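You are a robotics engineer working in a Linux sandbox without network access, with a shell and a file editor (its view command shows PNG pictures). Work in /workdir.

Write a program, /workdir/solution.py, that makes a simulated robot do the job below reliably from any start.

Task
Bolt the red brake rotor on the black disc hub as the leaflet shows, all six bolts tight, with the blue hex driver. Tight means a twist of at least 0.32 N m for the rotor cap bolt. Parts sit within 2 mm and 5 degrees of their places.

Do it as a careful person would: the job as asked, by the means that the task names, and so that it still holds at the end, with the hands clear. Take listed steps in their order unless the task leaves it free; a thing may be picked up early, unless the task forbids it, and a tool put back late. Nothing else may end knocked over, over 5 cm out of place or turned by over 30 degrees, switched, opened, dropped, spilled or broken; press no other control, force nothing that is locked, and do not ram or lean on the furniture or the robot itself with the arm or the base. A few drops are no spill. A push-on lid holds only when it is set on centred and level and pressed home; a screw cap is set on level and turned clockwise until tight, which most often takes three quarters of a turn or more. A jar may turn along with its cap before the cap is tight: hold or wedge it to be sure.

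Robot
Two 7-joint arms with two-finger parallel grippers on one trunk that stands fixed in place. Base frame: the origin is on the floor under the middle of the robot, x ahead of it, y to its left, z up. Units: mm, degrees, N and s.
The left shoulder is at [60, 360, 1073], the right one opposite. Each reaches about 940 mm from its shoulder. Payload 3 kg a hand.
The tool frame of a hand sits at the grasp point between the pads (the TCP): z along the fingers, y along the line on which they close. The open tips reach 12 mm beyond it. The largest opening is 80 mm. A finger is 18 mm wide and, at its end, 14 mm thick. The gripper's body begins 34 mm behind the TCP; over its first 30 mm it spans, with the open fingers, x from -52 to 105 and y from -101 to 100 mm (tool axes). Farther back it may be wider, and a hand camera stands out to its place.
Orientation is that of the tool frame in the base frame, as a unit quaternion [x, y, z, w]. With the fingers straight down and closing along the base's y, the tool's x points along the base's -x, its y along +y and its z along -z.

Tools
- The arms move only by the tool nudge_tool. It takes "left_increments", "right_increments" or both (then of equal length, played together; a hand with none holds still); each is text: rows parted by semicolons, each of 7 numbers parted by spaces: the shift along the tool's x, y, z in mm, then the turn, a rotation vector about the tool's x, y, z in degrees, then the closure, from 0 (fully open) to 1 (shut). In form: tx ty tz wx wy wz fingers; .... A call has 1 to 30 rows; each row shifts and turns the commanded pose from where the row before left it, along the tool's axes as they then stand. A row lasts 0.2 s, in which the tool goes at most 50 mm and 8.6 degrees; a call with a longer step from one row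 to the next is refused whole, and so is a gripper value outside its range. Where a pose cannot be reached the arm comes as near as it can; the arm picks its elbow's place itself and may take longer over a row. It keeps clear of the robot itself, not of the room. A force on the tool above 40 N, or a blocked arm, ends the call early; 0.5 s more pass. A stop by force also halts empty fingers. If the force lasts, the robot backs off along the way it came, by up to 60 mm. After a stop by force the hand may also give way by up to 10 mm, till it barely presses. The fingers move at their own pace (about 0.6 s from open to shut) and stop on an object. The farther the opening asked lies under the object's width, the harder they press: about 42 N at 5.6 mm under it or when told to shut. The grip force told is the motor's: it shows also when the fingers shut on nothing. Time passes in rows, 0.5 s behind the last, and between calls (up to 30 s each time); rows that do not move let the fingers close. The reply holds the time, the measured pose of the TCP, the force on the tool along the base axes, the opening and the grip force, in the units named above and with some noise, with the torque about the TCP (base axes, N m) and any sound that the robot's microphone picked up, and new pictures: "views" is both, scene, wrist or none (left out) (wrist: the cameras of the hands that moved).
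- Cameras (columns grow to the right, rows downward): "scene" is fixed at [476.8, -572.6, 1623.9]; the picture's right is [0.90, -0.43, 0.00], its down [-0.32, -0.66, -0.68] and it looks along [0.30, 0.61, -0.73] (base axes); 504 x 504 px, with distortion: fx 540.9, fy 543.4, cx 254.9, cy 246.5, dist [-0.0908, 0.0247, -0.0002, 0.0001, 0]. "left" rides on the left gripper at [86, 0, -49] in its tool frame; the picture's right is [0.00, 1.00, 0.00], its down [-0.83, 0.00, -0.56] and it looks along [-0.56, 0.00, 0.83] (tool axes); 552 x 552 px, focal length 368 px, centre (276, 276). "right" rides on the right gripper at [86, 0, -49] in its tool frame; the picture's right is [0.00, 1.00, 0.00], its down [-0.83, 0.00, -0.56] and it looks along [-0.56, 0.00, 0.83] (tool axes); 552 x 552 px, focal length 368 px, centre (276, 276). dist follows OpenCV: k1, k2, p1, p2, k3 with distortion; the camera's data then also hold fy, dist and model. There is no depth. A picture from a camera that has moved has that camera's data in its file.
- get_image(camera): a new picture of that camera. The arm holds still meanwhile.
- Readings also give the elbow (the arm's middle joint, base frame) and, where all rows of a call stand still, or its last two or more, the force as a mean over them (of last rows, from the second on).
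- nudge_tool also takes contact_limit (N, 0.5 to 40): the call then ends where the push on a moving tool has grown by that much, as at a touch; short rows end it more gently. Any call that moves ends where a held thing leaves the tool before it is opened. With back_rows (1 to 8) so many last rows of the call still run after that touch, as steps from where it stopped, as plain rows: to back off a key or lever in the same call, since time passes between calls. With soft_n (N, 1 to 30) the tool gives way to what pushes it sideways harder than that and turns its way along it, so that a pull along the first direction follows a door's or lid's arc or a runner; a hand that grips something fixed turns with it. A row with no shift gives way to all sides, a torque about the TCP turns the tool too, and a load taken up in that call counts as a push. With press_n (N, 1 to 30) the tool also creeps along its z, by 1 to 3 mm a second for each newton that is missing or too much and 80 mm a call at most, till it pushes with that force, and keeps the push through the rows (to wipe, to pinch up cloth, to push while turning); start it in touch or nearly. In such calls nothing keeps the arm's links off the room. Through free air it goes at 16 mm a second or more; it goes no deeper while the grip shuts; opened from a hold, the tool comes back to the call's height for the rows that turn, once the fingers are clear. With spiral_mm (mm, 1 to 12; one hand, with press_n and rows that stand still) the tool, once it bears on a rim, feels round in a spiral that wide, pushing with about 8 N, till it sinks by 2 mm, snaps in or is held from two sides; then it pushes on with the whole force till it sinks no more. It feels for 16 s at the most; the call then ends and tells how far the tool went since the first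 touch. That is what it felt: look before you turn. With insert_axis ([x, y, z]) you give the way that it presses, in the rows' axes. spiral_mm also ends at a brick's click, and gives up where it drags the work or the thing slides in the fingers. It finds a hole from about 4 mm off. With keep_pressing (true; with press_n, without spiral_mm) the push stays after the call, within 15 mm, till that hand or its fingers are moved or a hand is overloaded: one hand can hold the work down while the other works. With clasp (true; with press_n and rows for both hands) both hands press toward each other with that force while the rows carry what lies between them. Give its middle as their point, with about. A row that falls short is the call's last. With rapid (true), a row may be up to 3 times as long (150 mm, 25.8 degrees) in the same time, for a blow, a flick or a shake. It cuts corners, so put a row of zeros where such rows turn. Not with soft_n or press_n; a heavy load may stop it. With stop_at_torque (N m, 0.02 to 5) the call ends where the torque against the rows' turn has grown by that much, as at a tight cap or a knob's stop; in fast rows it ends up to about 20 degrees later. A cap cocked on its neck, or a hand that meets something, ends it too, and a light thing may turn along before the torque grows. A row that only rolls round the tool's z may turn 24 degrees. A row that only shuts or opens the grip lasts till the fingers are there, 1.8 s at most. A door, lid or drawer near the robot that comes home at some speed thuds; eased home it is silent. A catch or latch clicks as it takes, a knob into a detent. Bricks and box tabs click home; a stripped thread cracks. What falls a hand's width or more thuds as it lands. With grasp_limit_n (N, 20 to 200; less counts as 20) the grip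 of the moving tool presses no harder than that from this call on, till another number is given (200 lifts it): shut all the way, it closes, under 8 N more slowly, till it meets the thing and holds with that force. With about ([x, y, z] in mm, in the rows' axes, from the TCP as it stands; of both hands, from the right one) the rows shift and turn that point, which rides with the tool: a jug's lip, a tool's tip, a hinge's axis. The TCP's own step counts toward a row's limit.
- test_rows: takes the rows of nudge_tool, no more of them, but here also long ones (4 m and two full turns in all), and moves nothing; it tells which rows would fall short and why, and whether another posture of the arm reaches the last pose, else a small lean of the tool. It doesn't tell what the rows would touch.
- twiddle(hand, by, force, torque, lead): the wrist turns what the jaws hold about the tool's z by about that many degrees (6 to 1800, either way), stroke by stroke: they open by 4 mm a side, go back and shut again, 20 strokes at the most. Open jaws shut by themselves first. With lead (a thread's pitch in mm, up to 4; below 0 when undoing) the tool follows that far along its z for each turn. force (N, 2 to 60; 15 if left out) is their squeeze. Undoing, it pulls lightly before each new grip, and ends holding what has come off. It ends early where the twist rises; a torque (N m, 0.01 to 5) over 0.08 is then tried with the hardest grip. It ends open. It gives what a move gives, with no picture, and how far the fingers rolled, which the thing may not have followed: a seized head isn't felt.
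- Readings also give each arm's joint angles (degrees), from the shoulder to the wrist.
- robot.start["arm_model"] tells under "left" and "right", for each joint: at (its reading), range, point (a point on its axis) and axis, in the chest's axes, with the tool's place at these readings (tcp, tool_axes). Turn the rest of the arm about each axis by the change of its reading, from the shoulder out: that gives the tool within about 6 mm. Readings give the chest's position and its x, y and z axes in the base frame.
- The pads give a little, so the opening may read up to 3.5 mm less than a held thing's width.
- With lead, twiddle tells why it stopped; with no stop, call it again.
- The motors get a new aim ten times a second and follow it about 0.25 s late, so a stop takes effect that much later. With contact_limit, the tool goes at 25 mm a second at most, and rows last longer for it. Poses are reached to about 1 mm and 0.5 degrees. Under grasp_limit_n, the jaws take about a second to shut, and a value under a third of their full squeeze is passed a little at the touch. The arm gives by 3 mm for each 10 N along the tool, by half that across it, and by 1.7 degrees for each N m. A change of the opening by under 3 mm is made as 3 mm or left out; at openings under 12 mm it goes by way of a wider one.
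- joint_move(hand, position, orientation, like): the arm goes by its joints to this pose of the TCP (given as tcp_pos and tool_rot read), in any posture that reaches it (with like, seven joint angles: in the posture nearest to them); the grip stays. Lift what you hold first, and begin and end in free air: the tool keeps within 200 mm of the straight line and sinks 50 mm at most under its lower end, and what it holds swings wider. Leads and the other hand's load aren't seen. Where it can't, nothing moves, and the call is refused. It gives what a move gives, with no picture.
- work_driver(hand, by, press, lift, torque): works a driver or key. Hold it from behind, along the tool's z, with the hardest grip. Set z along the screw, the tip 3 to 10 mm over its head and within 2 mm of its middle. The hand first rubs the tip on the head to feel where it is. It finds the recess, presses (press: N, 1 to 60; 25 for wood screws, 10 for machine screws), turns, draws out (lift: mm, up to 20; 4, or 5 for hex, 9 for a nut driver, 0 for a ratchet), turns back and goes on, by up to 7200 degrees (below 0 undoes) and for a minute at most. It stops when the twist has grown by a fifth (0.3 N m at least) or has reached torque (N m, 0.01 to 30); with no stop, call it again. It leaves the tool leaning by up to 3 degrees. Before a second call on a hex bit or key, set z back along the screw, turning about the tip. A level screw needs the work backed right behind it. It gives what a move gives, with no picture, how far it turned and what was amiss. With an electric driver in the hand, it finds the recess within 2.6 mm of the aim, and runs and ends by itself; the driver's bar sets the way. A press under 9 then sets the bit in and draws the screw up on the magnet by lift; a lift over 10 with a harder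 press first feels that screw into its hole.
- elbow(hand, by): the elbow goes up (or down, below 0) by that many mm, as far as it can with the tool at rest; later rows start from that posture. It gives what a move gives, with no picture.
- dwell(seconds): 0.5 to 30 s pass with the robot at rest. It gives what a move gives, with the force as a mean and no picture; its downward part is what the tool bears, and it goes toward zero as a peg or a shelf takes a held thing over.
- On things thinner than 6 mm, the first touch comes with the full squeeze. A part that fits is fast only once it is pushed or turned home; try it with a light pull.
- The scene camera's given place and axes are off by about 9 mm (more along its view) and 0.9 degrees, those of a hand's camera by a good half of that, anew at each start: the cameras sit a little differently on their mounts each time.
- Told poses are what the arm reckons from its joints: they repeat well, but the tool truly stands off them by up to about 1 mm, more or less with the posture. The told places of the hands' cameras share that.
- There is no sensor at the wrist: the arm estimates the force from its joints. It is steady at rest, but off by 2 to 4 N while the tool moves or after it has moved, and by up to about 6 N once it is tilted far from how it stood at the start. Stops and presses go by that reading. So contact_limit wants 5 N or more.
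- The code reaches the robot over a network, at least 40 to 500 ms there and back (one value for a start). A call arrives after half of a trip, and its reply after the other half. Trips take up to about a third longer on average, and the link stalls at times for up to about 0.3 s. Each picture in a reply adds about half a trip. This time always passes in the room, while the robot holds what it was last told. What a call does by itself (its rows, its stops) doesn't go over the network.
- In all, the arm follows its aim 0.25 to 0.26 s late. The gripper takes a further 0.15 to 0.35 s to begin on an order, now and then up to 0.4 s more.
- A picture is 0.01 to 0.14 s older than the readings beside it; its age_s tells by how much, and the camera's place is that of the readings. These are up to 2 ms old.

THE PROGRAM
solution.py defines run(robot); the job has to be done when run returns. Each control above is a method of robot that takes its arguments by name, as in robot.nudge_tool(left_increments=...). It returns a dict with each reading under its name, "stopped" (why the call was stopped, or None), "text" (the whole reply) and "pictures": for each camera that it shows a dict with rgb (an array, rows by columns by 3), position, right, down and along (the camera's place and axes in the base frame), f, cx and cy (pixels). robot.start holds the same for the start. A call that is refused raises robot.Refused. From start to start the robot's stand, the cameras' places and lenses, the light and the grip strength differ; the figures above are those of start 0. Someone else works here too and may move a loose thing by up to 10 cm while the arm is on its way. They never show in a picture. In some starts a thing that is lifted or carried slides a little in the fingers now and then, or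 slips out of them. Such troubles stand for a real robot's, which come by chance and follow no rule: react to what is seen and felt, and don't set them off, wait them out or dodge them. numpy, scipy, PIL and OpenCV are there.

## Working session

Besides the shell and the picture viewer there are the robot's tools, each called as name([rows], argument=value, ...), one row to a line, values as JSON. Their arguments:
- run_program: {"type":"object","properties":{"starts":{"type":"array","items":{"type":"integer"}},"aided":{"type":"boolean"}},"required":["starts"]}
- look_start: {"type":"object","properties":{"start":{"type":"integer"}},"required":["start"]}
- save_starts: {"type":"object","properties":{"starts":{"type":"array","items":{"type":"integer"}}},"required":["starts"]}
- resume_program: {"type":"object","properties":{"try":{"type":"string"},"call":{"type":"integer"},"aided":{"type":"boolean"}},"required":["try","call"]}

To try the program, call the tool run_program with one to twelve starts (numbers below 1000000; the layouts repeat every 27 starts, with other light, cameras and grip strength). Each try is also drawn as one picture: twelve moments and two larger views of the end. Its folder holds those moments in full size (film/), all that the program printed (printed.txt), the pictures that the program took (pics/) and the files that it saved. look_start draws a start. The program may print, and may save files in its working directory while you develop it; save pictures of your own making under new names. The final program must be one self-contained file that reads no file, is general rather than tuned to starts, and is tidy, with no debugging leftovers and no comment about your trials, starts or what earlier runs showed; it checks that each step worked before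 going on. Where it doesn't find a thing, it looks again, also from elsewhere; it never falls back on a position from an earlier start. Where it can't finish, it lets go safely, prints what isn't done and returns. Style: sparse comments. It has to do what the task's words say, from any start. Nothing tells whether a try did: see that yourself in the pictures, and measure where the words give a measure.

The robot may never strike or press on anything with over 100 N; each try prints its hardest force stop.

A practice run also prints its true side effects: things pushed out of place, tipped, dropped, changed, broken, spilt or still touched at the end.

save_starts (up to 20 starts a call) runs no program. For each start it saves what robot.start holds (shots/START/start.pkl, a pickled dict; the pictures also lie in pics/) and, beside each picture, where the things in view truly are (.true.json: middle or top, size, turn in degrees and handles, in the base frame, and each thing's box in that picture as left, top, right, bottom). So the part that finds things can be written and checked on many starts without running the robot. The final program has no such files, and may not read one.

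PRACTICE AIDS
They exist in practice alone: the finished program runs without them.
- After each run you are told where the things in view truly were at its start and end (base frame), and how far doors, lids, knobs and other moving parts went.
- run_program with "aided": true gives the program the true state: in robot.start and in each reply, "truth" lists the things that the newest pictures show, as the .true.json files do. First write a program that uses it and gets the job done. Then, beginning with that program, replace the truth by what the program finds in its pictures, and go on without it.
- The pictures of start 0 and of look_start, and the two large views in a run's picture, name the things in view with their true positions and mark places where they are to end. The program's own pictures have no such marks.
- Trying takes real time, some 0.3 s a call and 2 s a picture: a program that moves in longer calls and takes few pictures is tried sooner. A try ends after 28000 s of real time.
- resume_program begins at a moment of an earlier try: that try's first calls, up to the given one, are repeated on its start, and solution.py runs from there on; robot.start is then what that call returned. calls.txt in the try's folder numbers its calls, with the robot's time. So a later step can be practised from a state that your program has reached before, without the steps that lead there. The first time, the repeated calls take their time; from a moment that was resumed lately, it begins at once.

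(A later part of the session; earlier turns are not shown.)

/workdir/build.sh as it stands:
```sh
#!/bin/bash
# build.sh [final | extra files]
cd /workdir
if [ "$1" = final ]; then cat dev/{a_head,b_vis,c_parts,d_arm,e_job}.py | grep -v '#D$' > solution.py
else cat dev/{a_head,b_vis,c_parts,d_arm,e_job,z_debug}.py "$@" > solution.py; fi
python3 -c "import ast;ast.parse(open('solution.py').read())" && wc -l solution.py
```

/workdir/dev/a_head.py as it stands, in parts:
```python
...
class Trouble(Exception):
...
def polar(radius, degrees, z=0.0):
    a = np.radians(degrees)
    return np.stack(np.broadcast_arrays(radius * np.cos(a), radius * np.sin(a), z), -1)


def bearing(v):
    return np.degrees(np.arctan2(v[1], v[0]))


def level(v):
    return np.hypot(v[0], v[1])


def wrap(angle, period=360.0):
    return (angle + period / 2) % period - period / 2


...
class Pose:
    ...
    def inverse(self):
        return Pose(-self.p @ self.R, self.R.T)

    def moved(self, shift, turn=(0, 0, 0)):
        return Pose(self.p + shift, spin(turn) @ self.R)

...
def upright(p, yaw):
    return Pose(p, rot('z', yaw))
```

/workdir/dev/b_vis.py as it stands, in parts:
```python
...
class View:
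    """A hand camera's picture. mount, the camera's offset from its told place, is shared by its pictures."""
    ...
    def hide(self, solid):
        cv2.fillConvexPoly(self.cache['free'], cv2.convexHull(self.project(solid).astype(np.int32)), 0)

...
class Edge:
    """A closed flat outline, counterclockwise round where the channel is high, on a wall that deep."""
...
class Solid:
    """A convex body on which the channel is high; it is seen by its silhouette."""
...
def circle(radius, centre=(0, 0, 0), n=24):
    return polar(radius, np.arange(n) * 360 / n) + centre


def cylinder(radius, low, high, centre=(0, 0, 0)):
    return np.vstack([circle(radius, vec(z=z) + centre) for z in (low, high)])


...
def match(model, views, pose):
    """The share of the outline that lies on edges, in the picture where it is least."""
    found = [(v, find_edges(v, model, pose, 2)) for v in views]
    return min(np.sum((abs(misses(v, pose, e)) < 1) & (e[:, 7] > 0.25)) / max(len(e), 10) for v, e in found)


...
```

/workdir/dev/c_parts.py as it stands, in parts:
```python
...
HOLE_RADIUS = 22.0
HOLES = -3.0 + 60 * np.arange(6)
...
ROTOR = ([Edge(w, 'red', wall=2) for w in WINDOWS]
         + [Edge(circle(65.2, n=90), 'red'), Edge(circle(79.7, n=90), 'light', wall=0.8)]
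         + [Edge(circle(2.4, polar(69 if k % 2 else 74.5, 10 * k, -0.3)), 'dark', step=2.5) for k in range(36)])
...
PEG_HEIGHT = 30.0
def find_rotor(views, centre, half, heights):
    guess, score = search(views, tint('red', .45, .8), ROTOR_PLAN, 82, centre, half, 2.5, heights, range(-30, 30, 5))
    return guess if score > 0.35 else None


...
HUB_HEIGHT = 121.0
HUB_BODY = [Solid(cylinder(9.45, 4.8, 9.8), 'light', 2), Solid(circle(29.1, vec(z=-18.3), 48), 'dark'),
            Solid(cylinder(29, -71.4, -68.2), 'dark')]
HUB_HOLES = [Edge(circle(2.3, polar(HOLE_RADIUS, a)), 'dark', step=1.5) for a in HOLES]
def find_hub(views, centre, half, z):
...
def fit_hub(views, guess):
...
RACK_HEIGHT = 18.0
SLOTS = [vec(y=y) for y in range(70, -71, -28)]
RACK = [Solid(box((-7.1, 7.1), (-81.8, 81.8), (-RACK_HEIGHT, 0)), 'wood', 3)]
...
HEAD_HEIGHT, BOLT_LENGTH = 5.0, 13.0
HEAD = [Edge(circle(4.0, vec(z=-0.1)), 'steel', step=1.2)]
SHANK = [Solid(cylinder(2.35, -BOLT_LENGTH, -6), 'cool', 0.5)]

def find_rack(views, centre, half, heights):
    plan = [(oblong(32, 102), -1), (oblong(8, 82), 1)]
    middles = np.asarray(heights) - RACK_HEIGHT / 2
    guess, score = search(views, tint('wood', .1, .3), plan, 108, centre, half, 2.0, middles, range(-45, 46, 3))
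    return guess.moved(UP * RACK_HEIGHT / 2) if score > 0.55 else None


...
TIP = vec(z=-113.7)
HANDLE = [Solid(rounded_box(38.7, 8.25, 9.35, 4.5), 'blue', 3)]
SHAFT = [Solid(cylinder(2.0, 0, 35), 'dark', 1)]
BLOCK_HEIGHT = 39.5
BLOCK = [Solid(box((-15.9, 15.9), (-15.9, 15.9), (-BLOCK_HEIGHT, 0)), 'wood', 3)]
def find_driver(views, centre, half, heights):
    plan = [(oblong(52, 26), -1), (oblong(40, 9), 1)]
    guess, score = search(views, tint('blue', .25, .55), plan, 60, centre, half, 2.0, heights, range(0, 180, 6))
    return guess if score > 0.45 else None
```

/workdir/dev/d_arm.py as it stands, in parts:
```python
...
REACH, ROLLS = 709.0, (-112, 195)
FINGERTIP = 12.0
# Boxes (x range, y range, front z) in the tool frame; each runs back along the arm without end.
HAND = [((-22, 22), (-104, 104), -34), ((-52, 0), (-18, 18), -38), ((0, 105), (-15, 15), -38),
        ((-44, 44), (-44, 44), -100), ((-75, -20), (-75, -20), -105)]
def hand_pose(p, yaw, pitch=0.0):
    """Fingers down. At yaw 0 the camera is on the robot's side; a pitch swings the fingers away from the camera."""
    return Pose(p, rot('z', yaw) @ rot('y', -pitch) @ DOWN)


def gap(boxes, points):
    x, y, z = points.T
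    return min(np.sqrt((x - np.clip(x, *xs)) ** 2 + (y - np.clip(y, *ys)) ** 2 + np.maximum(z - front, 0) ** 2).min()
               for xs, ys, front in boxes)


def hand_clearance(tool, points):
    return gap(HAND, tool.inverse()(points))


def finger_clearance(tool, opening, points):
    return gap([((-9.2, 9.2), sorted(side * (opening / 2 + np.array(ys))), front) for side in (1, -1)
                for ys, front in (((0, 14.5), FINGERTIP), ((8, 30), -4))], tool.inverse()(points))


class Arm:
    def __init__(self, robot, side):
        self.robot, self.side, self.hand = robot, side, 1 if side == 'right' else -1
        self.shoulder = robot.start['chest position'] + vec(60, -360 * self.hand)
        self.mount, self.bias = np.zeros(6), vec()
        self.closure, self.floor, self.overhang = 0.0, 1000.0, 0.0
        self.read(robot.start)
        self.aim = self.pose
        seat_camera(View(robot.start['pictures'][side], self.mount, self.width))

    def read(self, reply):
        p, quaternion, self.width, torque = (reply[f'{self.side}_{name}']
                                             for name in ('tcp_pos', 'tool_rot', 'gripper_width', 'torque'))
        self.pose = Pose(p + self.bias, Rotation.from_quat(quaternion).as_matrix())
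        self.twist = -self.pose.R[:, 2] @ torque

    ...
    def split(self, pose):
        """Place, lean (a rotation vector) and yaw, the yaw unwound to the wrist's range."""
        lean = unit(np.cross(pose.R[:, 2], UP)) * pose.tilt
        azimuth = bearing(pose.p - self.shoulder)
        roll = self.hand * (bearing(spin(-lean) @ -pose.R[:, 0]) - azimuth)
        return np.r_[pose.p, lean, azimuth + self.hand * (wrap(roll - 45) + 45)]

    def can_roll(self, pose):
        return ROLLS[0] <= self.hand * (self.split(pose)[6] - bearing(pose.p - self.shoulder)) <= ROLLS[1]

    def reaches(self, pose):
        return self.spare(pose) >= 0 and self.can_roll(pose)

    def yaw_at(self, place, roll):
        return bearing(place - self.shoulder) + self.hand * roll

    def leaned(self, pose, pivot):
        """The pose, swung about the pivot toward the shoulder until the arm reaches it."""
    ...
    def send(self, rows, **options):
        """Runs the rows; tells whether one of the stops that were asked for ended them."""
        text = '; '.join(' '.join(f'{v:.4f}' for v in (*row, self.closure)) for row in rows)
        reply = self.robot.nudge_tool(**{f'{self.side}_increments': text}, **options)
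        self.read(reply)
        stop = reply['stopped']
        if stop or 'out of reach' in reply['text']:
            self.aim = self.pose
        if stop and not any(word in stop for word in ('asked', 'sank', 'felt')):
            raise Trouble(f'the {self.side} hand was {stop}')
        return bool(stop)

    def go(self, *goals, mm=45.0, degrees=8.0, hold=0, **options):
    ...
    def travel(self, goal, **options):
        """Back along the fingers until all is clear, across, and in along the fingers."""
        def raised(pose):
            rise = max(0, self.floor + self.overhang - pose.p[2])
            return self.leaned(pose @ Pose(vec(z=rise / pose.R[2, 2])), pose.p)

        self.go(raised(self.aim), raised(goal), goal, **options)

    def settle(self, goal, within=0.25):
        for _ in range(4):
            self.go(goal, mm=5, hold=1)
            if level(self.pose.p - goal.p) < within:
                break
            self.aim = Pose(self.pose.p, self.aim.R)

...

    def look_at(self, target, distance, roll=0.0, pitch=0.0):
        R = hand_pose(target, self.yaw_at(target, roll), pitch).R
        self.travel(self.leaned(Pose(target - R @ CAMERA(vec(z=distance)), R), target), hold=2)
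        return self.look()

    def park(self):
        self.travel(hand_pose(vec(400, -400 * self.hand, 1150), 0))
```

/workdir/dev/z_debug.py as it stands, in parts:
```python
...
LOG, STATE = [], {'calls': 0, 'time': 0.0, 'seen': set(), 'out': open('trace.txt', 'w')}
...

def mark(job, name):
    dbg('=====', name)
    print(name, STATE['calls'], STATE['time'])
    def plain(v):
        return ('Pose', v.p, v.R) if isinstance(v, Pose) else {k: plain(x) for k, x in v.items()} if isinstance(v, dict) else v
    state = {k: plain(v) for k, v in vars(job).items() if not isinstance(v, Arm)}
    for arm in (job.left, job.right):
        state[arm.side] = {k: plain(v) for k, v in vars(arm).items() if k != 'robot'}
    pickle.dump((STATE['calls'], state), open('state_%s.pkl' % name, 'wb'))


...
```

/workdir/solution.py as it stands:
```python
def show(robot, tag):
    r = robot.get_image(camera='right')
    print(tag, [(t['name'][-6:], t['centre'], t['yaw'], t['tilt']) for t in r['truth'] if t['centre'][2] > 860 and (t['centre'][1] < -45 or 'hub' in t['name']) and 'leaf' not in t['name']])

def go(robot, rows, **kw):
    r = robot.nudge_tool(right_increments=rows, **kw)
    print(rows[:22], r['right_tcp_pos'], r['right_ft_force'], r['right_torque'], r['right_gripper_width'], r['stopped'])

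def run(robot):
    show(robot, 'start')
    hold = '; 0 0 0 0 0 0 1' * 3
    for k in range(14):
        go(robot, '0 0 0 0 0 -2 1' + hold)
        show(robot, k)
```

View /workdir/v/a.png

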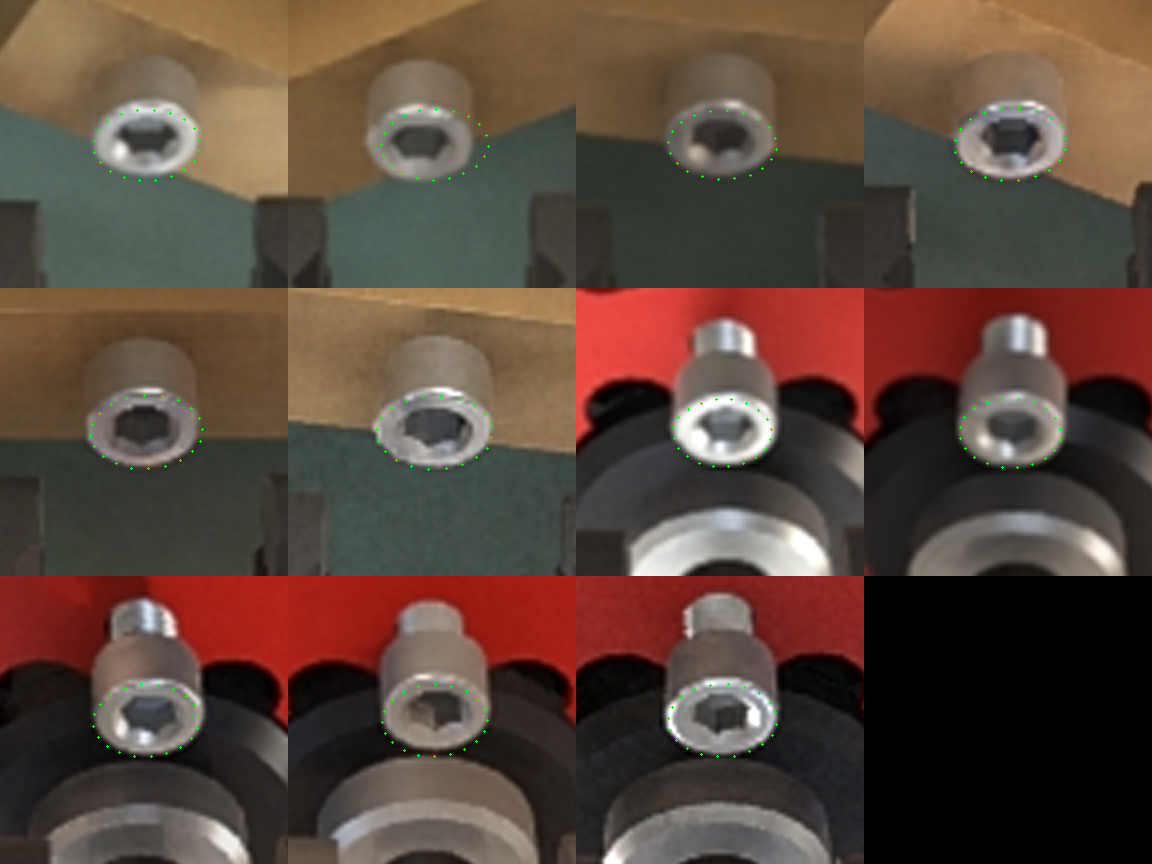

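```bash
cd /workdir && cp -r dev dev_018 && python3 - <<'EOF'
import re
p='dev/c_parts.py'; s=open(p).read()
s=s.replace("HEAD = [Edge(circle(4.0, vec(z=-0.1)), 'steel', step=1.2)]","HEAD = [Edge(circle(4.0, vec(z=-0.7)), 'steel', step=1.2)]")
s=s.replace("SHANK = [Solid(cylinder(2.35, -BOLT_LENGTH, -6), 'cool', 0.5)]","SHANK = [Solid(cylinder(2.35, 0.35 - BOLT_LENGTH, -6), 'cool', 0.5)]")
open(p,'w').write(s)

p='dev/d_arm.py'; s=open(p).read()
s=s.replace('''        self.closure, self.floor, self.overhang = 0.0, 1000.0, 0.0
''','''        self.closure, self.floor, self.holds = 0.0, 1000.0, None
''')
s=s.replace('''        if stop and not any(word in stop for word in ('asked', 'sank', 'felt')):
            raise Trouble(f'the {self.side} hand was {stop}')
        return bool(stop)
''','''        if self.holds and (abs(self.width - GRIP_WIDTHS[self.holds]) > 2.5 or 'left the tool' in (stop or '')):
            lost, self.holds = self.holds, None
            raise Trouble(f'the {lost} is not in the fingers')
        if stop and 'asked' not in stop:
            raise Trouble(f'the {self.side} hand was {stop}')
        return bool(stop)
''')
s=s.replace('''            rise = max(0, self.floor + self.overhang - pose.p[2])
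''','''            rise = max(0, self.floor + 100 * (self.holds == 'driver') - pose.p[2])
''')
a=s.index('    def settle('); b=s.index('    def look_at(')
s=s[:a]+'''    def correct(self):
        """Takes half of the measured miss into the aim; the other half is the joints' friction."""
        turn = Rotation.from_matrix(self.pose.R @ self.aim.R.T).as_rotvec(degrees=True)
        self.aim = self.aim.moved((self.pose.p - self.aim.p) / 2, turn / 2)

    def settle(self, goal):
        for _ in range(3):
            self.go(goal, mm=4, hold=2)
            if level(self.pose.p - goal.p) < 0.4:
                break
            self.correct()

    def roll(self, angle, pivot, step, before=(), after=0, **options):
        """Turns about the tool's z through a point of the tool, clockwise as seen from above."""
        n = int(np.ceil(abs(angle) / step))
        self.aim = self.aim @ Pose(pivot + vec(z=sum(before)), rot('z', angle)) @ Pose(-pivot)
        rows = [[0, 0, z, 0, 0, 0] for z in before] + [[0, 0, 0, 0, 0, angle / n]] * n + [[0] * 6] * after
        return self.send(rows, about=pivot.round(2).tolist(), **options)

    def touch(self, goal, mm=1.0, limit=5):
        return self.go(goal, mm=mm, contact_limit=limit)

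    def open(self, width):
        self.closure, self.holds = 1 - width / 80, None
        self.go(hold=1)

    def shut(self, name):
        self.closure = 1.0
        self.go(hold=1)
        self.holds = name
        self.go(hold=1)

    def look(self):
        view = View(self.robot.get_image(camera=self.side)['pictures'][self.side], self.mount, self.width)
        self.bias += 0.5 * (view.tool.p - self.pose.p)
        self.pose = view.tool
        self.correct()
        return view

'''+s[b:]
s=s.replace("FINGERTIP = 12.0\n","FINGERTIP = 12.0\nGRIP_WIDTHS = {'hub': 57.5, 'rotor': 17.3, 'bolt': 7.2, 'driver': 17.0}\n")
open(p,'w').write(s)
EOF
cat > dev/e_job.py <<'EOF'


# ---------------------------------------------------------------- the job

SHAPES = {
    'hub': np.vstack([circle(5, vec(z=15)), circle(9.5, vec(z=10)), circle(16, vec(z=4)), circle(29, vec(z=-18))]),
    'rotor': np.vstack([circle(r, n=r) for r in (80, 65, 50, 35)]),
    'rack': np.vstack([circle(4, slot + UP * HEAD_HEIGHT, 8) for slot in SLOTS]),
    'driver': np.vstack([box(np.arange(-39, 40, 6), (-8, 8), (9.5,)), box((-16, 0, 16), (-16, 0, 16), (-74,))])}
PLATE = [((-57, 57), (-62, 62), np.inf)]
LOOKOUTS = [(vec(), -10), (vec(0, 110), -40), (vec(0, -110), 30), (vec(100), 10), (vec(-100), 0)]
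DRIVING_RANGE = 748.0
RIM_GRIPS = [hand_pose(polar(71.2, a, 2), a + side) for a in range(17, 360, 60) for side in (90, -90)]
ORDER = (0, 120, 240, 180, 60, 300)
BOLT_GRIPS = ((0, -3.5), (0, 3.5), (8, 4.0), (15, 4.5), (21, 5.5))
PECKS = [vec(), vec(), vec(0.6), vec(-0.6), vec(0, 0.6), vec(0, -0.6)]
STARTED, SOCKET, TIP_GAP = 10.0, 2.4, 0.8
WOUND_BACK = 185


def over_head(head, yaw, pitch, offset):
    """The fingertips end just short of a bolt head's underside; the bolt lies offset toward the camera."""
    R = hand_pose(head, yaw, pitch).R
    depth = HEAD_HEIGHT - TIP_GAP - (9 - offset) * np.sin(np.radians(pitch))
    return Pose(head - UP * depth - R @ vec(offset, 0, FINGERTIP), R)


def seen(name, model, view, guess, free=FLAT, reaches=(6, 4, 2.5, 2), least=0.45):
    pose = fit(model, [view], guess, free, reaches)
    dbg('seen', name, pose, match(model, [view], pose), 'moved', pose.p - guess.p)  #D
    if match(model, [view], pose) < least:
        raise Trouble(f'the {name} is not where it should be')
    return pose


class Job:
    def __init__(self, robot):
        self.left, self.right = Arm(robot, 'left'), Arm(robot, 'right')
        self.at, self.board = {}, None
        self.surveyed = self.mounted = False
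        self.slots, self.started, self.tight = list(SLOTS), 0, 0
        self.first_hole, self.height = None, STARTED

    def next_step(self):
        if not self.surveyed:
            return self.survey
        if not self.mounted:
            return self.mount_rotor if self.room_for_hub(self.at['hub'].p) > -6 else self.move_hub
        due, has_driver = 3 if self.tight < 3 else 6, self.right.holds == 'driver'
        if self.started == due and self.tight < due:
            return self.tighten if has_driver else self.take_driver
        if has_driver:
            return self.return_driver
        if self.started < due:
            return self.start_bolt if self.right.holds else self.take_bolt

    def obstacles(self, *without):
        return np.vstack([pose(SHAPES[name]) for name, pose in self.at.items() if name not in without])

    # ------------------------------------------------------------ finding

    def seek(self, name, arm, centre, find, measure):
        """Looks round centre from one side after another, until a close look bears out what was found."""
        for shift, roll in LOOKOUTS:
            guess = find([arm.look_at(centre + shift, 380, roll)], centre + shift)
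            pose = guess and measure(guess)
            if pose:
                self.at[name] = pose
                dbg(name, pose)  #D
                return pose
        raise Trouble(f'the {name} was not found')

    def calibrated(self, arm, model, views, guess):
        before = arm.mount.copy()
        pose = fit(model, views, guess, reaches=(8, 5, 3, 2), calibrate=True)
        dbg('cal', arm.mount, [match(model, [v], pose) for v in views])  #D
        if match(model, views, pose) > 0.5:
            return pose
        arm.mount[:] = before

    def locate_rotor(self, arm, centre, heights, distance, turns):
        def measure(guess):
            views = [arm.look_at(guess.p, distance, *turn) for turn in turns]
            guess = find_rotor(views[:1], guess.p, 40, guess.p[2] + np.arange(-20, 21, 10))
            return guess and self.calibrated(arm, ROTOR, views, guess)

        return self.seek('rotor', arm, centre, lambda views, at: find_rotor(views, at, 200, heights), measure)

    def locate_rack(self, centre):
        def measure(guess):
            views = [self.right.look_at(guess.p, 240, *turn) for turn in ((0, 15), (-50,), (60,))]
            return self.calibrated(self.right, RACK, views, fit(RACK, views[:1], guess, FLAT, (10, 6)))

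        heights = [self.board + RACK_HEIGHT]
        return self.seek('rack', self.right, centre, lambda views, at: find_rack(views, at, 220, heights), measure)

    def locate_driver(self, centre):
        def measure(guess):
            views = [self.right.look_at(guess.p, 180, roll) for roll in (70, 10)]
            pose = fit(HANDLE, views, guess, reaches=(10, 6, 3, 2))
            dbg('handle', match(HANDLE, views, pose))  #D
            return pose if match(HANDLE, views, pose) > 0.5 else None

        heights = [self.board - TIP[2]]
        return self.seek('driver', self.right, centre, lambda views, at: find_driver(views, at, 200, heights), measure)

    def measure_hub(self, arm, guess):
        views = [arm.look_at(guess.p, 170, roll, 8) for roll in (-30, 30)]
        pose = fit_hub(views, guess)
        dbg('hub', pose, match(HUB_HOLES, views, pose), match(HUB_BODY, views, pose))  #D
        return pose if match(HUB_HOLES, views, pose) > 0.45 else None

    def locate_hub(self, arm, centre):
        z = self.board + HUB_HEIGHT
        return self.seek('hub', arm, vec(centre[0], centre[1], z - 40),
                         lambda views, at: find_hub(views, at, 130, z), lambda guess: self.measure_hub(arm, guess))

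    def locate_assembly(self):
        hub = self.at['hub']
        rotor = self.locate_rotor(self.right, hub.p, [hub.p[2] + 2], 190, ((10, 15), (-60,), (90,), (170,)))
        self.at['rotor'] = upright(rotor.p, hub.yaw + wrap(rotor.yaw - hub.yaw, 60))
        self.at['hub'] = self.at['rotor'].moved(-2 * UP)

    def survey(self):
        self.left.park()
        self.right.park()
        if self.mounted:
            self.locate_assembly()
        else:
            rotor = self.locate_rotor(self.left, vec(720, 180, 840), np.arange(800, 881, 16), 235,
                                      ((0, 12), (-50,), (50,)))
            self.board = rotor.p[2] - PEG_HEIGHT
            self.left.floor = self.right.floor = self.board + HUB_HEIGHT + 50
            self.left.park()
        rack = self.locate_rack(vec(700, -170, self.board))
        if self.right.holds != 'driver':
            self.locate_driver(vec(rack.p[0] + 80, rack.p[1], self.board + 80))
        if not self.mounted:
            self.locate_hub(self.right, (rotor.p + rack.p) / 2 + vec(30))
        self.surveyed = True

    # ------------------------------------------------------------ the hub

    def room_for_hub(self, p):
        """The least margin of the hub at p: to the driver's upright reach, the other things and the board's edge."""
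        rack = self.at['rack']
        plate = upright(p, rack.yaw + wrap(self.at['hub'].yaw + 30 - rack.yaw, 60))
        return min(DRIVING_RANGE - level(p - self.right.shoulder), gap(PLATE, plate.inverse()(self.obstacles('hub'))) - 6,
                   min(level(p - rack(slot)) for slot in SLOTS) - 110, level(p - self.at['driver'].p) - 125,
                   rack.inverse()(p)[0] + 34)

    def move_hub(self):
        hub = self.at['hub']
        places = [p for p in hub.p + box(np.arange(-240, 121, 3), np.arange(-150, 151, 3), [0])
                  if DRIVING_RANGE - 30 < level(p - self.right.shoulder) < DRIVING_RANGE]
        place = max(places, key=lambda p: min(self.room_for_hub(p), 10) - 0.01 * level(p - hub.p))
        dbg('place', place, self.room_for_hub(place))  #D
        if self.room_for_hub(place) < -3:
            raise Trouble('there is no room for the hub within reach')
        arm = min(self.left, self.right, key=lambda arm: level(hub.p - arm.shoulder))
        if arm is self.left:
            self.right.park()
            hub = self.measure_hub(arm, hub) or self.locate_hub(arm, hub.p)
        flange = hub.p - UP * 13.3
        grip = Pose(flange, arm.leaned(hand_pose(flange + UP * 25, arm.yaw_at(flange, 0)), flange + UP * 25).R)
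        arm.open(80)
        arm.travel(arm.leaned(grip @ Pose(vec(z=-45)), flange), hold=2)
        shift = seen('hub', HUB_BODY + HUB_HOLES, arm.look(), hub, reaches=(4, 2)).p - hub.p
        if arm.touch(grip.moved(shift), 5, 8):
            raise Trouble('the fingers met something over the hub')
        arm.shut('hub')
        for lift in range(14, 31, 4):
            arm.go(grip.moved(shift + UP * lift), mm=2, hold=6)
            if arm.pose.p[2] > grip.p[2] + 6:
                break
        grip = grip.moved((place - hub.p) * [1, 1, 0])
        if arm.touch(grip.moved(UP * 14), 5, 8):
            raise Trouble('the hub met something')
        arm.go(grip, mm=1.5, hold=2)
        arm.open(80)
        arm.go(arm.aim @ Pose(vec(z=-45)), mm=12)
        self.at['hub'] = Pose(place, hub.R)

    # ------------------------------------------------------------ the rotor

    def mount_rotor(self):
        arm = self.left
        self.right.park()
        hub = self.at['hub'] = self.measure_hub(arm, self.at['hub']) or self.locate_hub(arm, self.at['hub'].p)
        rotor = self.at['rotor']
        seat = upright(hub.p + 2 * UP, rotor.yaw + wrap(hub.yaw - rotor.yaw, 60))
        others = self.obstacles('rotor')

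        def merit(grip):
            tools = [rotor @ grip, seat @ grip, (rotor @ grip).moved(UP * 140)]
            if not all(map(arm.reaches, tools)):
                return -np.inf
            return min(min(hand_clearance(t, others) for t in tools), 20) - 0.02 * level(tools[0].p - arm.shoulder)

        grip = max(RIM_GRIPS, key=merit)
        dbg('grip', grip, merit(grip))  #D
        arm.open(28)
        arm.travel((rotor @ grip).moved(UP * 30), hold=2)
        rotor = seen('rotor', ROTOR, arm.look(), rotor)
        if arm.touch(rotor @ grip, 4, 8):
            raise Trouble('the fingers met the rotor')
        arm.shut('rotor')
        arm.go(arm.aim.moved(UP * 20), mm=4)
        arm.travel((seat @ grip).moved(UP * 30), mm=25, degrees=5, hold=2)
        for height in (5, 3):
            view = arm.look()
            grip = seen('rotor', ROTOR, view, view.tool @ grip.inverse(), FREE).inverse() @ view.tool
            if arm.go((seat @ grip).moved(UP * height), mm=3, hold=2, contact_limit=6):
                raise Trouble('the rotor met the hub')
        touched = arm.touch((seat @ grip).moved(-UP * 3), 0.6)
        dbg('set', touched, arm.pose @ grip.inverse())  #D
        if not touched:
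            raise Trouble('the hub was not felt under the rotor')
        arm.open(27)
        arm.go(arm.aim.moved(UP * 25), mm=5)
        views = [arm.look_at(hub.p, 190, roll, 5) for roll in (-30, 30)]
        rotor = self.at['rotor'] = fit(ROTOR, views, seat, FREE)
        cap = fit(HUB_BODY[:1], views, hub, (0, 1))
        dbg('mounted', rotor, match(ROTOR, views, rotor), cap, match(HUB_BODY[:1], views, cap), hub)  #D
        if match(ROTOR, views, rotor) < 0.45 or np.linalg.norm(rotor.p - cap.p - 2 * UP) > 1.2 or rotor.tilt > 1.5:
            raise Trouble('the rotor is not seated')
        self.mounted = True
        arm.park()
        self.locate_assembly()
        self.first_hole = min(HOLES, key=lambda a: abs(wrap(hub.yaw + a - self.at['rack'].yaw + 90)))

    # ------------------------------------------------------------ the bolts

    def hole(self, number, height=0.0):
        """A point over one of the holes, that high above the rotor."""
        return self.at['rotor'](polar(HOLE_RADIUS, self.first_hole + ORDER[number], height))

    def see_rotor(self, view):
        self.at['rotor'] = seen('rotor', ROTOR, view, self.at['rotor'], LEVEL, least=0.4)

    def plan_bolt(self, head, neighbours):
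        """How to take this bolt and how to hold it over its hole, clear of everything else."""
        arm, others, hole = self.right, self.obstacles(), self.hole(self.started, STARTED)
        inward = bearing(self.at['rotor'].p - hole)
        for pitch, offset in BOLT_GRIPS:
            places = [over_head(hole, inward + 180 * (offset > 0) + turn, pitch, offset) for turn in (0, 10, -10)]
            place = next(filter(arm.reaches, places), None)
            picks = [over_head(head, self.at['rack'].yaw + yaw, pitch, offset) for yaw in range(0, 360, 10)
                     if abs(wrap(yaw - 90, 180)) > 15]
            rooms = {p: min(hand_clearance(p.moved(UP * z), others) for z in (0, 15)) for p in picks
                     if arm.reaches(p) and finger_clearance(p, 13.5, neighbours) > 1.9}
            if place and max(rooms.values(), default=0) > 9:
                dbg('plan', pitch, offset, max(rooms.values()))  #D
                return max(rooms, key=lambda p: min(rooms[p], 25) - abs(arm.split(p) - arm.split(place))[6] / 60), place
        raise Trouble('there is no room for the hand at the rack')

    def take_bolt(self):
        arm, rack = self.right, self.at['rack']
        slot, *others = sorted(self.slots, key=lambda slot: -level(rack(slot) - self.at['hub'].p))
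        head = rack(slot) + UP * HEAD_HEIGHT
        pick, self.place = self.plan_bolt(head, np.vstack([head + UP * -99] + [rack(circle(4, s + UP * 3)) for s in others]))
        arm.open(13.5)
        arm.travel(pick.moved(UP * 16), hold=2)
        view = arm.look()
        bolt = seen('bolt', HEAD, view, Pose(seen('rack', RACK, view, rack)(slot) + UP * HEAD_HEIGHT), (0, 1), (4, 2))
        pick = pick.moved(bolt.p - head)
        arm.go(pick.moved(UP * 3), mm=4)
        if not arm.touch(pick.moved(-UP * 4), 0.7) or abs(arm.pose.p[2] - pick.p[2] + TIP_GAP) > 2:
            raise Trouble('the rack was not felt where it was seen')
        dbg('felt', arm.pose.p - pick.p)  #D
        bolt.p[2] += arm.pose.p[2] - pick.p[2] + TIP_GAP
        arm.go(arm.aim.moved(UP * TIP_GAP))
        arm.shut('bolt')
        self.slots = others
        self.bolt = Pose(arm.pose.inverse()(bolt.p) * [1, 0, 1], self.place.R.T)
        arm.go(arm.aim.moved(UP * 13), mm=3)

    def start_bolt(self):
        arm, R = self.right, self.place.R
        arm.travel(Pose(self.hole(self.started, BOLT_LENGTH + 4) - R @ self.bolt.p, R), mm=30, hold=2)
        for miss in PECKS:
            view = arm.look()
            self.see_rotor(view)
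            view.hide((view.tool @ self.bolt)(cylinder(3.5, -HEAD_HEIGHT, 0)))
            self.bolt = view.tool.inverse() @ seen('bolt', SHANK, view, view.tool @ self.bolt, (0, 1), (5, 3, 2), 0.2)
            goal = Pose(self.hole(self.started, BOLT_LENGTH) + R @ (miss - self.bolt.p), R)
            arm.settle(goal.moved(UP * 1.5))
            arm.touch(goal.moved(-UP * 6), 0.6)
            dbg('depth', goal.p[2] - arm.pose.p[2], arm.pose.p - goal.p, self.bolt)  #D
            if goal.p[2] - arm.pose.p[2] > 1.2:
                break
            arm.go(goal.moved(UP * 3), mm=2, hold=2)
        else:
            raise Trouble('the bolt does not enter its hole')
        arm.open(13.5)
        arm.go(arm.aim.moved(UP * 22), mm=4, hold=2)
        view = arm.look()
        self.see_rotor(view)
        head = self.hole(self.started, STARTED)
        if level(seen('bolt', HEAD, view, Pose(head), (0, 1), (4, 2)).p - head) > 1.5:
            raise Trouble('the bolt does not stand in its hole')
        self.started += 1

    # ------------------------------------------------------------ the driver

    def see_driver(self, view):
        """The handle's pose and the tip's place in the hand."""
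        handle = seen('driver', HANDLE, view, view.tool @ self.handle, (0, 1, 2))
        tip = seen('bit', SHAFT, view, Pose(handle(TIP), handle.R), (0, 1), (6, 4, 2))
        self.handle, self.tip = view.tool.inverse() @ handle, view.tool.inverse()(tip.p)
        dbg('driver', self.handle, self.tip)  #D

    def take_driver(self):
        arm, driver, others = self.right, self.at['driver'], self.obstacles('driver')
        grips = [arm.leaned(hand_pose(driver.p + UP * 2, driver.yaw + turn), driver(TIP)) for turn in (0, 180)]
        grip = max(filter(arm.can_roll, grips), key=lambda g: min(hand_clearance(g, others), 20) + arm.split(g)[6] / 200)
        arm.open(40)
        arm.travel(arm.leaned(grip.moved(UP * 40), grip.p), hold=2)
        self.at['driver'] = seen('driver', HANDLE, arm.look(), driver)
        grip = self.at['driver'] @ driver.inverse() @ grip
        if arm.touch(grip, 5, 8):
            raise Trouble('the fingers met the driver')
        arm.shut('driver')
        self.stow, self.handle, tip = arm.pose, Pose(vec(z=2), DOWN), self.at['driver'](TIP)
        self.block = upright(tip + UP * BLOCK_HEIGHT, self.at['rack'].yaw)
        arm.go(*(arm.leaned(grip.moved(UP * z), tip + UP * z) for z in (20, 40, 60)), mm=6, hold=2)
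        self.see_driver(arm.look())

    def over_screw(self, point):
        """The hand, wound back for a stroke, with the tip at this point."""
        arm = self.right
        R = hand_pose(point, arm.yaw_at(point, WOUND_BACK)).R
        return arm.leaned(Pose(point - R @ self.tip + UP * 4, R), point).moved(-UP * 4)

    def torque_up(self):
        """Turns on in small steps until the handle prises the fingers apart or the twist is high."""
        arm = self.right
        rest = arm.twist
        for _ in range(10):
            if not arm.can_roll(arm.aim @ Pose(vec(), rot('z', 3.5))):
                break
            arm.roll(3.5, self.tip, 4, after=3)
            if arm.width > self.slack_width + 0.25 or arm.twist - rest > 0.75:
                return True
        return False

    def draw_bit(self, unwind):
        """A bit under twist sticks in its socket: unwind it first, and pull no harder than a touch."""
        arm = self.right
        for turn in (unwind, 4, -8, 12):
            arm.roll(-turn, self.tip, 6, after=1)
            if not arm.touch(arm.pose.moved(UP * 8), 2, 7):
                return
        raise Trouble('the bit sticks in the bolt')

    def tighten(self):
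        arm, number = self.right, self.tight
        arm.travel(self.over_screw(self.hole(number, self.height + 3)), mm=30, hold=2)
        view = arm.look()
        self.see_rotor(view)
        self.see_driver(view)
        self.slack_width, misses_left = arm.width, 3
        for _ in range(20):
            goal = self.over_screw(self.hole(number, self.height + 2))
            arm.aim.p[2] = arm.pose.p[2]
            arm.settle(goal)
            if self.height > HEAD_HEIGHT + 1.5:
                stopped = arm.roll(300, self.tip, 20, before=[0] * 3, press_n=6, stop_at_torque=0.6)
            else:
                stopped = arm.roll(240, self.tip, 9, before=[0] * 3, press_n=6, stop_at_torque=0.35)
            height = arm.pose(self.tip)[2] + SOCKET - self.hole(number)[2]
            dbg('stroke', self.height, height, stopped)  #D
            engaged = self.height - 2 < height < self.height + 0.9
            if engaged:
                self.height = height
            if engaged and stopped and height < HEAD_HEIGHT + 1 and self.torque_up():
                self.tight, self.height = number + 1, STARTED
                self.draw_bit(11)
                return
            arm.roll(arm.split(arm.aim)[6] - arm.split(goal)[6], self.tip, 24, before=[-5 if stopped else -9, 0])
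            if not engaged:
                misses_left -= 1
                if not misses_left:
                    break
                view = arm.look()
                self.see_rotor(view)
                self.see_driver(view)
        raise Trouble('the driver does not take the bolt')

    def return_driver(self):
        arm = self.right

        def at(depth):
            tip = self.block.p - UP * depth
            return arm.leaned(Pose(tip - R @ self.tip, R), tip)

        R = hand_pose(self.stow.p, arm.split(self.stow)[6]).R
        arm.travel(at(-12), mm=30, hold=2)
        view = arm.look()
        self.see_driver(view)
        self.block = seen('block', BLOCK, view, self.block)
        arm.settle(at(-2))
        if arm.touch(at(5), 1):
            raise Trouble('the driver does not enter its block')
        arm.go(at(20), at(BLOCK_HEIGHT - 3), mm=4, contact_limit=8)
        arm.touch(at(BLOCK_HEIGHT + 3), 1)
        dbg('stowed', arm.pose(self.tip) - self.block.p)  #D
        arm.open(40)
        arm.go(arm.leaned(arm.aim.moved(UP * 35), arm.aim.p), mm=8)


def run(robot):
    job = Job(robot)
    proceed(job)


def proceed(job):
    while step := job.next_step():
        try:
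            step()
            mark(job, step.__name__)  #D
        except Trouble as trouble:
            print('Trouble:', step.__name__, trouble)
            failed(job, trouble)  #D
            return
    job.right.park()
EOF
python3 - <<'EOF'
p='/workdir/dev/z_debug.py'; s=open(p).read()
s=s.replace('''def mark(job, name):
    dbg('=====', name)
    print(name, STATE['calls'], STATE['time'])
''','''def failed(job, trouble):
    dbg('##### TROUBLE', trouble)
    print('at call', STATE['calls'], STATE['time'])
    mark(job, 'trouble')
    for camera in ('scene', 'right'):
        for t in job.right.robot.get_image(camera=camera).get('truth', []):
            dbg('        NOW', t['name'], t['centre'], t['yaw'], t['tilt'], t['foot_top_z'])


def mark(job, name):
    dbg('=====', name)
''')
s=s.replace("open('state_%s.pkl' % name, 'wb')","open('state_%04d_%s.pkl' % (STATE['calls'], name), 'wb')")
open(p,'w').write(s)
EOF
./build.sh && cat > dev/t21.py <<'EOF'
exec(open('/workdir/dev/off.py').read())
import types, time
def dbg(*a): print('   ', *a)
LAY={0:(740,70),1:(640,20),2:(690,20),3:(690,-30),4:(790,-30),5:(740,20)}
def fake(J, Jy):
    job = Job.__new__(Job)
    for side, hand in (('left', -1), ('right', 1)):
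        arm = Arm.__new__(Arm); arm.side, arm.hand, arm.shoulder = side, hand, vec(60, -360 * hand, 1073); setattr(job, side, arm)
    job.at = dict(hub=upright(vec(J + 45, Jy, 930), -30), rotor=upright(vec(J + 20, Jy + 170, 839), -10), rack=upright(vec(J - 50, Jy - 170, 827), 0), driver=upright(vec(J + 60, Jy - 190, 922), 90))
    return job
if __name__ == '__main__':
  for k, (J, Jy) in LAY.items():
    job = fake(J, Jy); self = job; hub = job.at['hub']; t = time.time()
    place = hub.p
    if job.room_for_hub(hub.p) <= -6:
        places = [p for p in hub.p + box(np.arange(-240, 121, 3), np.arange(-150, 151, 3), [0]) if DRIVING_RANGE - 30 < level(p - self.right.shoulder) < DRIVING_RANGE]
        place = max(places, key=lambda p: min(self.room_for_hub(p), 10) - 0.01 * level(p - hub.p))
    print(k, job.room_for_hub(hub.p), place, job.room_for_hub(place), time.time() - t)
    job.at['hub'] = upright(place, -30); job.at['rotor'] = upright(place + 2 * UP, -30)
    job.first_hole = min(HOLES, key=lambda a: abs(wrap(-30 + a + 90)))
    slots = list(SLOTS); rack = job.at['rack']
    for job.started in range(6):
        slot, *slots = sorted(slots, key=lambda slot: -level(rack(slot) - self.at['hub'].p))
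        head = rack(slot) + UP * 5
        pick, pl = job.plan_bolt(head, np.vstack([head + UP * -99] + [rack(circle(4, s + UP * 3)) for s in slots]))
        print('      ', job.right.split(pick)[6], job.right.split(pl)[6])
EOF
python3 dev/t21.py
```

```text
1114 solution.py
0 -94.92644993498686 [659.  79. 930.] 3.0 0.11455059051513672
    plan 0 -3.5 41.799999999999955
       29.999999999999996 87.00000000000003
    plan 0 -3.5 36.70709192873212
       9.999999999999996 207.00000000000006
    plan 0 -3.5 21.784869565100735
       -50.0 -33.00000000000007
    plan 0 3.5 15.990215652464673
       -40.00000000000003 87.00000000000001
    plan 0 -3.5 10.843559645631558
       109.99999999999999 146.99999999999994Traceback (most recent call last):
  File "/workdir/dev/t21.py", line 25, in <module>
    pick, pl = job.plan_bolt(head, np.vstack([head + UP * -99] + [rack(circle(4, s + UP * 3)) for s in slots]))
               ~~~~~~~~~~~~~^^^^^^^^^^^^^^^^^^^^^^^^^^^^^^^^^^^^^^^^^^^^^^^^^^^^^^^^^^^^^^^^^^^^^^^^^^^^^^^^^^^
  File "<string>", line 845, in plan_bolt
Trouble: there is no room for the hand at the rack
```

```bash
cd /workdir && cat > dev/t22.py <<'EOF'
exec(open('/workdir/dev/t21.py').read().split("if __name__")[0])
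for k, place in ((0, (659, 79)), (0, (650, 90)), (0, (665, 85)), (5, (683, 42)), (4, (712, -5)), (2, (680, 45)), (1, (685, 20)), (3, (735, -30))):
    job = fake(*LAY[k]); arm = job.right
    job.at['hub'] = upright(vec(*place, 930), -30); job.at['rotor'] = upright(vec(*place, 932), -30)
    head = job.at['rack'](SLOTS[0]) + UP * 5
    others = job.obstacles()
    print(k, place, 'to slot', level(head - job.at['hub'].p), 'range', level(job.at['hub'].p - arm.shoulder))
    for pitch, offset in BOLT_GRIPS + ((-8, -4), (-15, -4.5)):
        r = []
        for yaw in range(0, 360, 10):
            p = over_head(head, yaw, pitch, offset) if pitch >= 0 else over_head(head, yaw, pitch, offset)
            r.append('%3d' % min(hand_clearance(p.moved(UP * z), others) for z in (0, 15)) if arm.reaches(p) else '  .')
        print('%4d' % pitch, ''.join(r))
EOF
python3 dev/t22.py
```

```text
0 (659, 79) to slot 113.3225485064645 range 742.6452719838725
   0   0  0  0  0  0  0  0  0  0  0  0  0  0  0  0  0  0  0  0  0  0  0  0  .  .  .  .  .  0  0  0  0  0  0  0  0
   0   0  0  0  0  0  0  0  0  0  0  0  0  0  0  0  0  0  0  0  0  0  0  0  .  .  .  .  .  0  0  0  0  0  0  0  0
   8   0  0  0  0  0  0  0  0  0  0  0  0  0  0  0  0  0  0  0  0  0  0  0  .  .  .  .  .  0  0  0  0  0  0  0  0
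  15   0  0  0  0  0  0  0  0  0  0  0  0  0  0  0  0  0  0  0  0  0  0  0  .  .  .  .  .  0  0  0  0  0  0  0  0
  21   0  0  0  0  0  0  2  2  1  0  4  4  2  0  0  0  0  0  0  0  0  0  0  .  .  .  .  .  0  0  0  0  0  0  0  0
  -8   0  0  0  0  0  0  0  0  0  0  0  0  0  0  0  0  0  0  0  0  0  0  0  .  .  .  .  .  0  0  0  0  0  0  0  0
 -15   0  0  0  0  0  0  0  0  0  0  0  0  0  0  0  0  0  0  0  0  0  0  0  .  .  .  .  .  0  0  0  0  0  0  0  0
0 (650, 90) to slot 126.49110640673517 range 742.0242583635659
   0   0  0  0  0  0  0  0  0  0  0  0  0  0  0  0  0  0  0  0  0  0  0  0  .  .  .  .  .  0  0  0  0  0  0  0  0
   0   0  0  0  0  0  0  0  0  0  0  0  0  0  0  0  0  0  0  0  0  0  0  0  .  .  .  .  .  0  0  0  0  0  0  0  0
   8   0  0  0  0  0  0  0  2  0  0  1  2  0  0  1  0  0  0  0  0  0  0  0  .  .  .  .  .  0  0  0  0  0  0  0  0
  15   0  0  0  0  0  0  0  8  5  5  9 11  9  6  0  0  0  0  0  0  0  0  0  .  .  .  .  .  0  0  0  0  0  0  0  0
  21   0  0  0  0  0  0  7  9  5  0  8 17 15  0  0  0  0  0  0  0  0  0  0  .  .  .  .  .  0  0  0  0  0  0  0  0
  -8   0  0  0  0  0  0  0  0  0  0  0  0  0  0  0  0  0  0  0  0  0  0  0  .  .  .  .  .  0  0  0  0  0  0  0  0
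 -15   0  0  0  0  0  0  0  0  0  0  0  0  0  0  0  0  0  0  0  0  0  0  0  .  .  .  .  .  0  0  0  0  0  0  0  0
0 (665, 85) to slot 117.6860229593982 range 751.0326224605693
   0   0  0  0  0  0  0  0  0  0  0  0  0  0  0  0  0  0  0  0  0  0  0  0  .  .  .  .  .  0  0  0  0  0  0  0  0
   0   0  0  0  0  0  0  0  0  0  0  0  0  0  0  0  0  0  0  0  0  0  0  0  .  .  .  .  .  0  0  0  0  0  0  0  0
   8   0  0  0  0  0  0  0  0  0  0  0  0  0  0  0  0  0  0  0  0  0  0  0  .  .  .  .  .  0  0  0  0  0  0  0  0
  15   0  0  0  0  0  0  0  0  0  0  2  1  0  0  0  0  0  0  0  0  0  0  0  .  .  .  .  .  0  0  0  0  0  0  0  0
  21   0  0  0  0  0  0  5  4  5  0  8  8  6  0  0  0  0  0  0  0  0  0  0  .  .  .  .  .  0  0  0  0  0  0  0  0
  -8   0  0  0  0  0  0  0  0  0  0  0  0  0  0  0  0  0  0  0  0  0  0  0  .  .  .  .  .  0  0  0  0  0  0  0  0
 -15   0  0  0  0  0  0  0  0  0  0  0  0  0  0  0  0  0  0  0  0  0  0  0  .  .  .  .  .  0  0  0  0  0  0  0  0
5 (683, 42) to slot 122.20065466273084 range 741.4398154941506
   0   0  0  0  0  0  0  0  0  0  0  0  0  0  0  0  0  0  0  0  0  0  0  .  .  .  .  .  .  0  0  0  0  0  0  0  0
   0   0  0  0  0  0  0  0  0  0  0  0  0  0  0  0  0  0  0  0  0  0  0  .  .  .  .  .  .  0  0  0  0  0  0  0  0
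   8   0  0  0  0  0  0  0  0  0  0  0  0  0  0  0  0  0  0  0  0  0  0  .  .  .  .  .  .  0  0  0  0  0  0  0  0
  15   0  0  0  0  0  4  3  2  4  5  6  4  3  4  0  0  0  0  0  0  0  0  .  .  .  .  .  .  0  0  0  0  0  0  0  0
  21   0  0  0  0  0  9  9  9  5  0  8 10  8  0  0  0  0  0  0  0  0  0  .  .  .  .  .  .  0  0  0  0  0  0  0  0
  -8   0  0  0  0  0  0  0  0  0  0  0  0  0  0  0  0  0  0  0  0  0  0  .  .  .  .  .  .  0  0  0  0  0  0  0  0
 -15   0  0  0  0  0  0  0  0  0  0  0  0  0  0  0  0  0  0  0  0  0  0  .  .  .  .  .  .  0  0  0  0  0  0  0  0
4 (712, -5) to slot 128.09761902549164 range 742.3806301352427
   0   0  0  0  0  0  0  0  0  0  0  0  0  0  0  0  0  0  0  0  0  0  0  .  .  .  .  .  0  0  0  0  0  0  0  0  0
   0   0  0  0  0  0  0  0  0  0  0  0  0  0  0  0  0  0  0  0  0  0  0  .  .  .  .  .  0  0  0  0  0  0  0  0  0
   8   0  0  0  0  0  0  0  2  1  2  3  2  0  1  3  0  0  0  0  0  0  0  .  .  .  .  .  0  0  0  0  0  0  0  0  0
  15   0  0  0  0  0  0 10  8  5  5 12 11  9  6  0  0  0  0  0  0  0  0  .  .  .  .  .  0  0  0  0  0  0  0  0  0
  21   0  0  0  0  0  1 13  9  5  0  8 17 15  0  0  0  0  0  0  0  .  0  .  .  .  .  .  0  0  0  0  0  0  0  0  0
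  -8   0  0  0  0  0  0  0  0  0  0  0  0  0  0  0  0  0  0  0  0  0  0  .  .  .  .  .  0  0  0  0  0  0  0  0  0
 -15   0  0  0  0  0  0  0  0  0  0  0  0  0  0  0  0  0  0  0  0  0  0  .  .  .  .  .  0  0  0  0  0  0  0  0  0
2 (680, 45) to slot 131.24404748406687 range 740.5572226371166
   0   0  0  0  0  2  0  0  2  1  0  1  3  0  0  0  0  0  0  0  0  0  0  0  .  .  .  .  .  0  0  0  0  0  0  0  0
   0   0  0  0  0  0  0  0  0  0  0  0  0  0  0  0  0  0  0  0  0  0  0  0  .  .  .  .  .  0  0  0  0  0  0  0  0
   8   0  0  0  3  4  3  5  6  5  4  3  6  0  0  0  0  0  0  0  0  0  0  0  .  .  .  .  .  0  0  0  0  0  0  0  0
  15   0  0  0 12 12 11 10  9  5  5 11 12  4  0  0  0  0  0  0  0  0  0  0  .  .  .  .  .  0  0  0  0  0  0  0  0
  21   0  0  4 18 17 17 13  9  5  0  8 17 11  0  0  0  0  0  0  0  0  0  0  .  .  .  .  .  0  0  0  0  0  0  0  0
  -8   0  0  0  0  0  0  0  0  0  0  0  0  0  0  0  0  0  0  0  0  0  0  0  .  .  .  .  .  0  0  0  0  0  0  0  0
 -15   0  0  0  0  0  0  0  0  0  0  0  0  0  0  0  0  0  0  0  0  0  0  0  .  .  .  .  .  0  0  2  0  0  0  0  0
1 (685, 20) to slot 137.93114224133723 range 731.4540313649245
   0   0  7  6  7  8  9  6  6  7  1  0  0  0  0  0  0  0  0  0  0  0  0  0  .  .  .  .  .  0  0  0  0  0  0  0  0
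   0   0  4  2  0  1  2  0  0  4  0  0  0  0  0  0  0  0  0  0  0  0  0  0  .  .  .  .  .  0  0  0  0  0  0  0  0
   8   1 12 10 10 12 13  9  9  5  6  0  0  0  0  0  0  0  0  0  0  0  0  0  .  .  .  .  .  0  0  0  0  0  0  0  0
  15  10 18 18 18 21 19 10  9  5  5  0  0  0  0  0  0  0  0  0  0  0  0  0  .  .  .  .  .  0  0  0  0  0  0  0  0
  21  18 24 23 24 27 24 13  9  5  0  6  0  0  0  0  0  0  0  0  0  0  0  0  .  .  .  .  .  0  0  0  0  0  0  0  1
  -8   0  0  0  0  0  0  0  0  0  0  0  0  0  0  0  0  0  0  1  0  0  0  0  .  .  .  .  .  0  0  0  0  0  0  0  0
 -15   0  0  0  0  0  0  0  0  0  0  0  0  0  0  0  0  0  0  5  0  0  0  0  .  .  .  .  .  0  0  0  0  0  0  0  0
3 (735, -30) to slot 137.93114224133723 range 751.3487871820917
   0   0  7  6  7  8  9  6  6  7  1  0  0  0  0  0  0  0  0  0  0  0  0  .  .  .  .  .  0  0  0  0  0  0  0  0  0
   0   0  4  2  0  1  2  0  0  4  0  0  0  0  0  0  0  0  0  0  0  0  0  .  .  .  .  .  0  0  0  0  0  0  0  0  0
   8   1 12 10 10 12 13  9  9  5  6  0  0  0  0  0  0  0  0  0  0  0  0  .  .  .  .  .  0  0  0  0  0  0  0  0  0
  15  10 18 18 18 21 19 10  9  5  5  0  0  0  0  0  0  0  0  0  0  0  0  .  .  .  .  .  0  0  0  0  0  0  0  0  0
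  21  18 24 23 24 27 24 13  9  5  0  6  0  0  0  0  0  0  0  0  0  0  0  .  .  .  .  .  0  0  0  0  0  0  0  0  1
  -8   0  0  0  0  0  0  0  0  0  0  0  0  0  0  0  0  0  0  1  0  0  0  .  .  .  .  .  0  0  0  0  0  0  0  0  0
 -15   0  0  0  0  0  0  0  0  0  0  0  0  0  0  0  0  0  0  5  0  0  0  .  .  .  .  .  1  0  0  0  0  0  0  0  0
```

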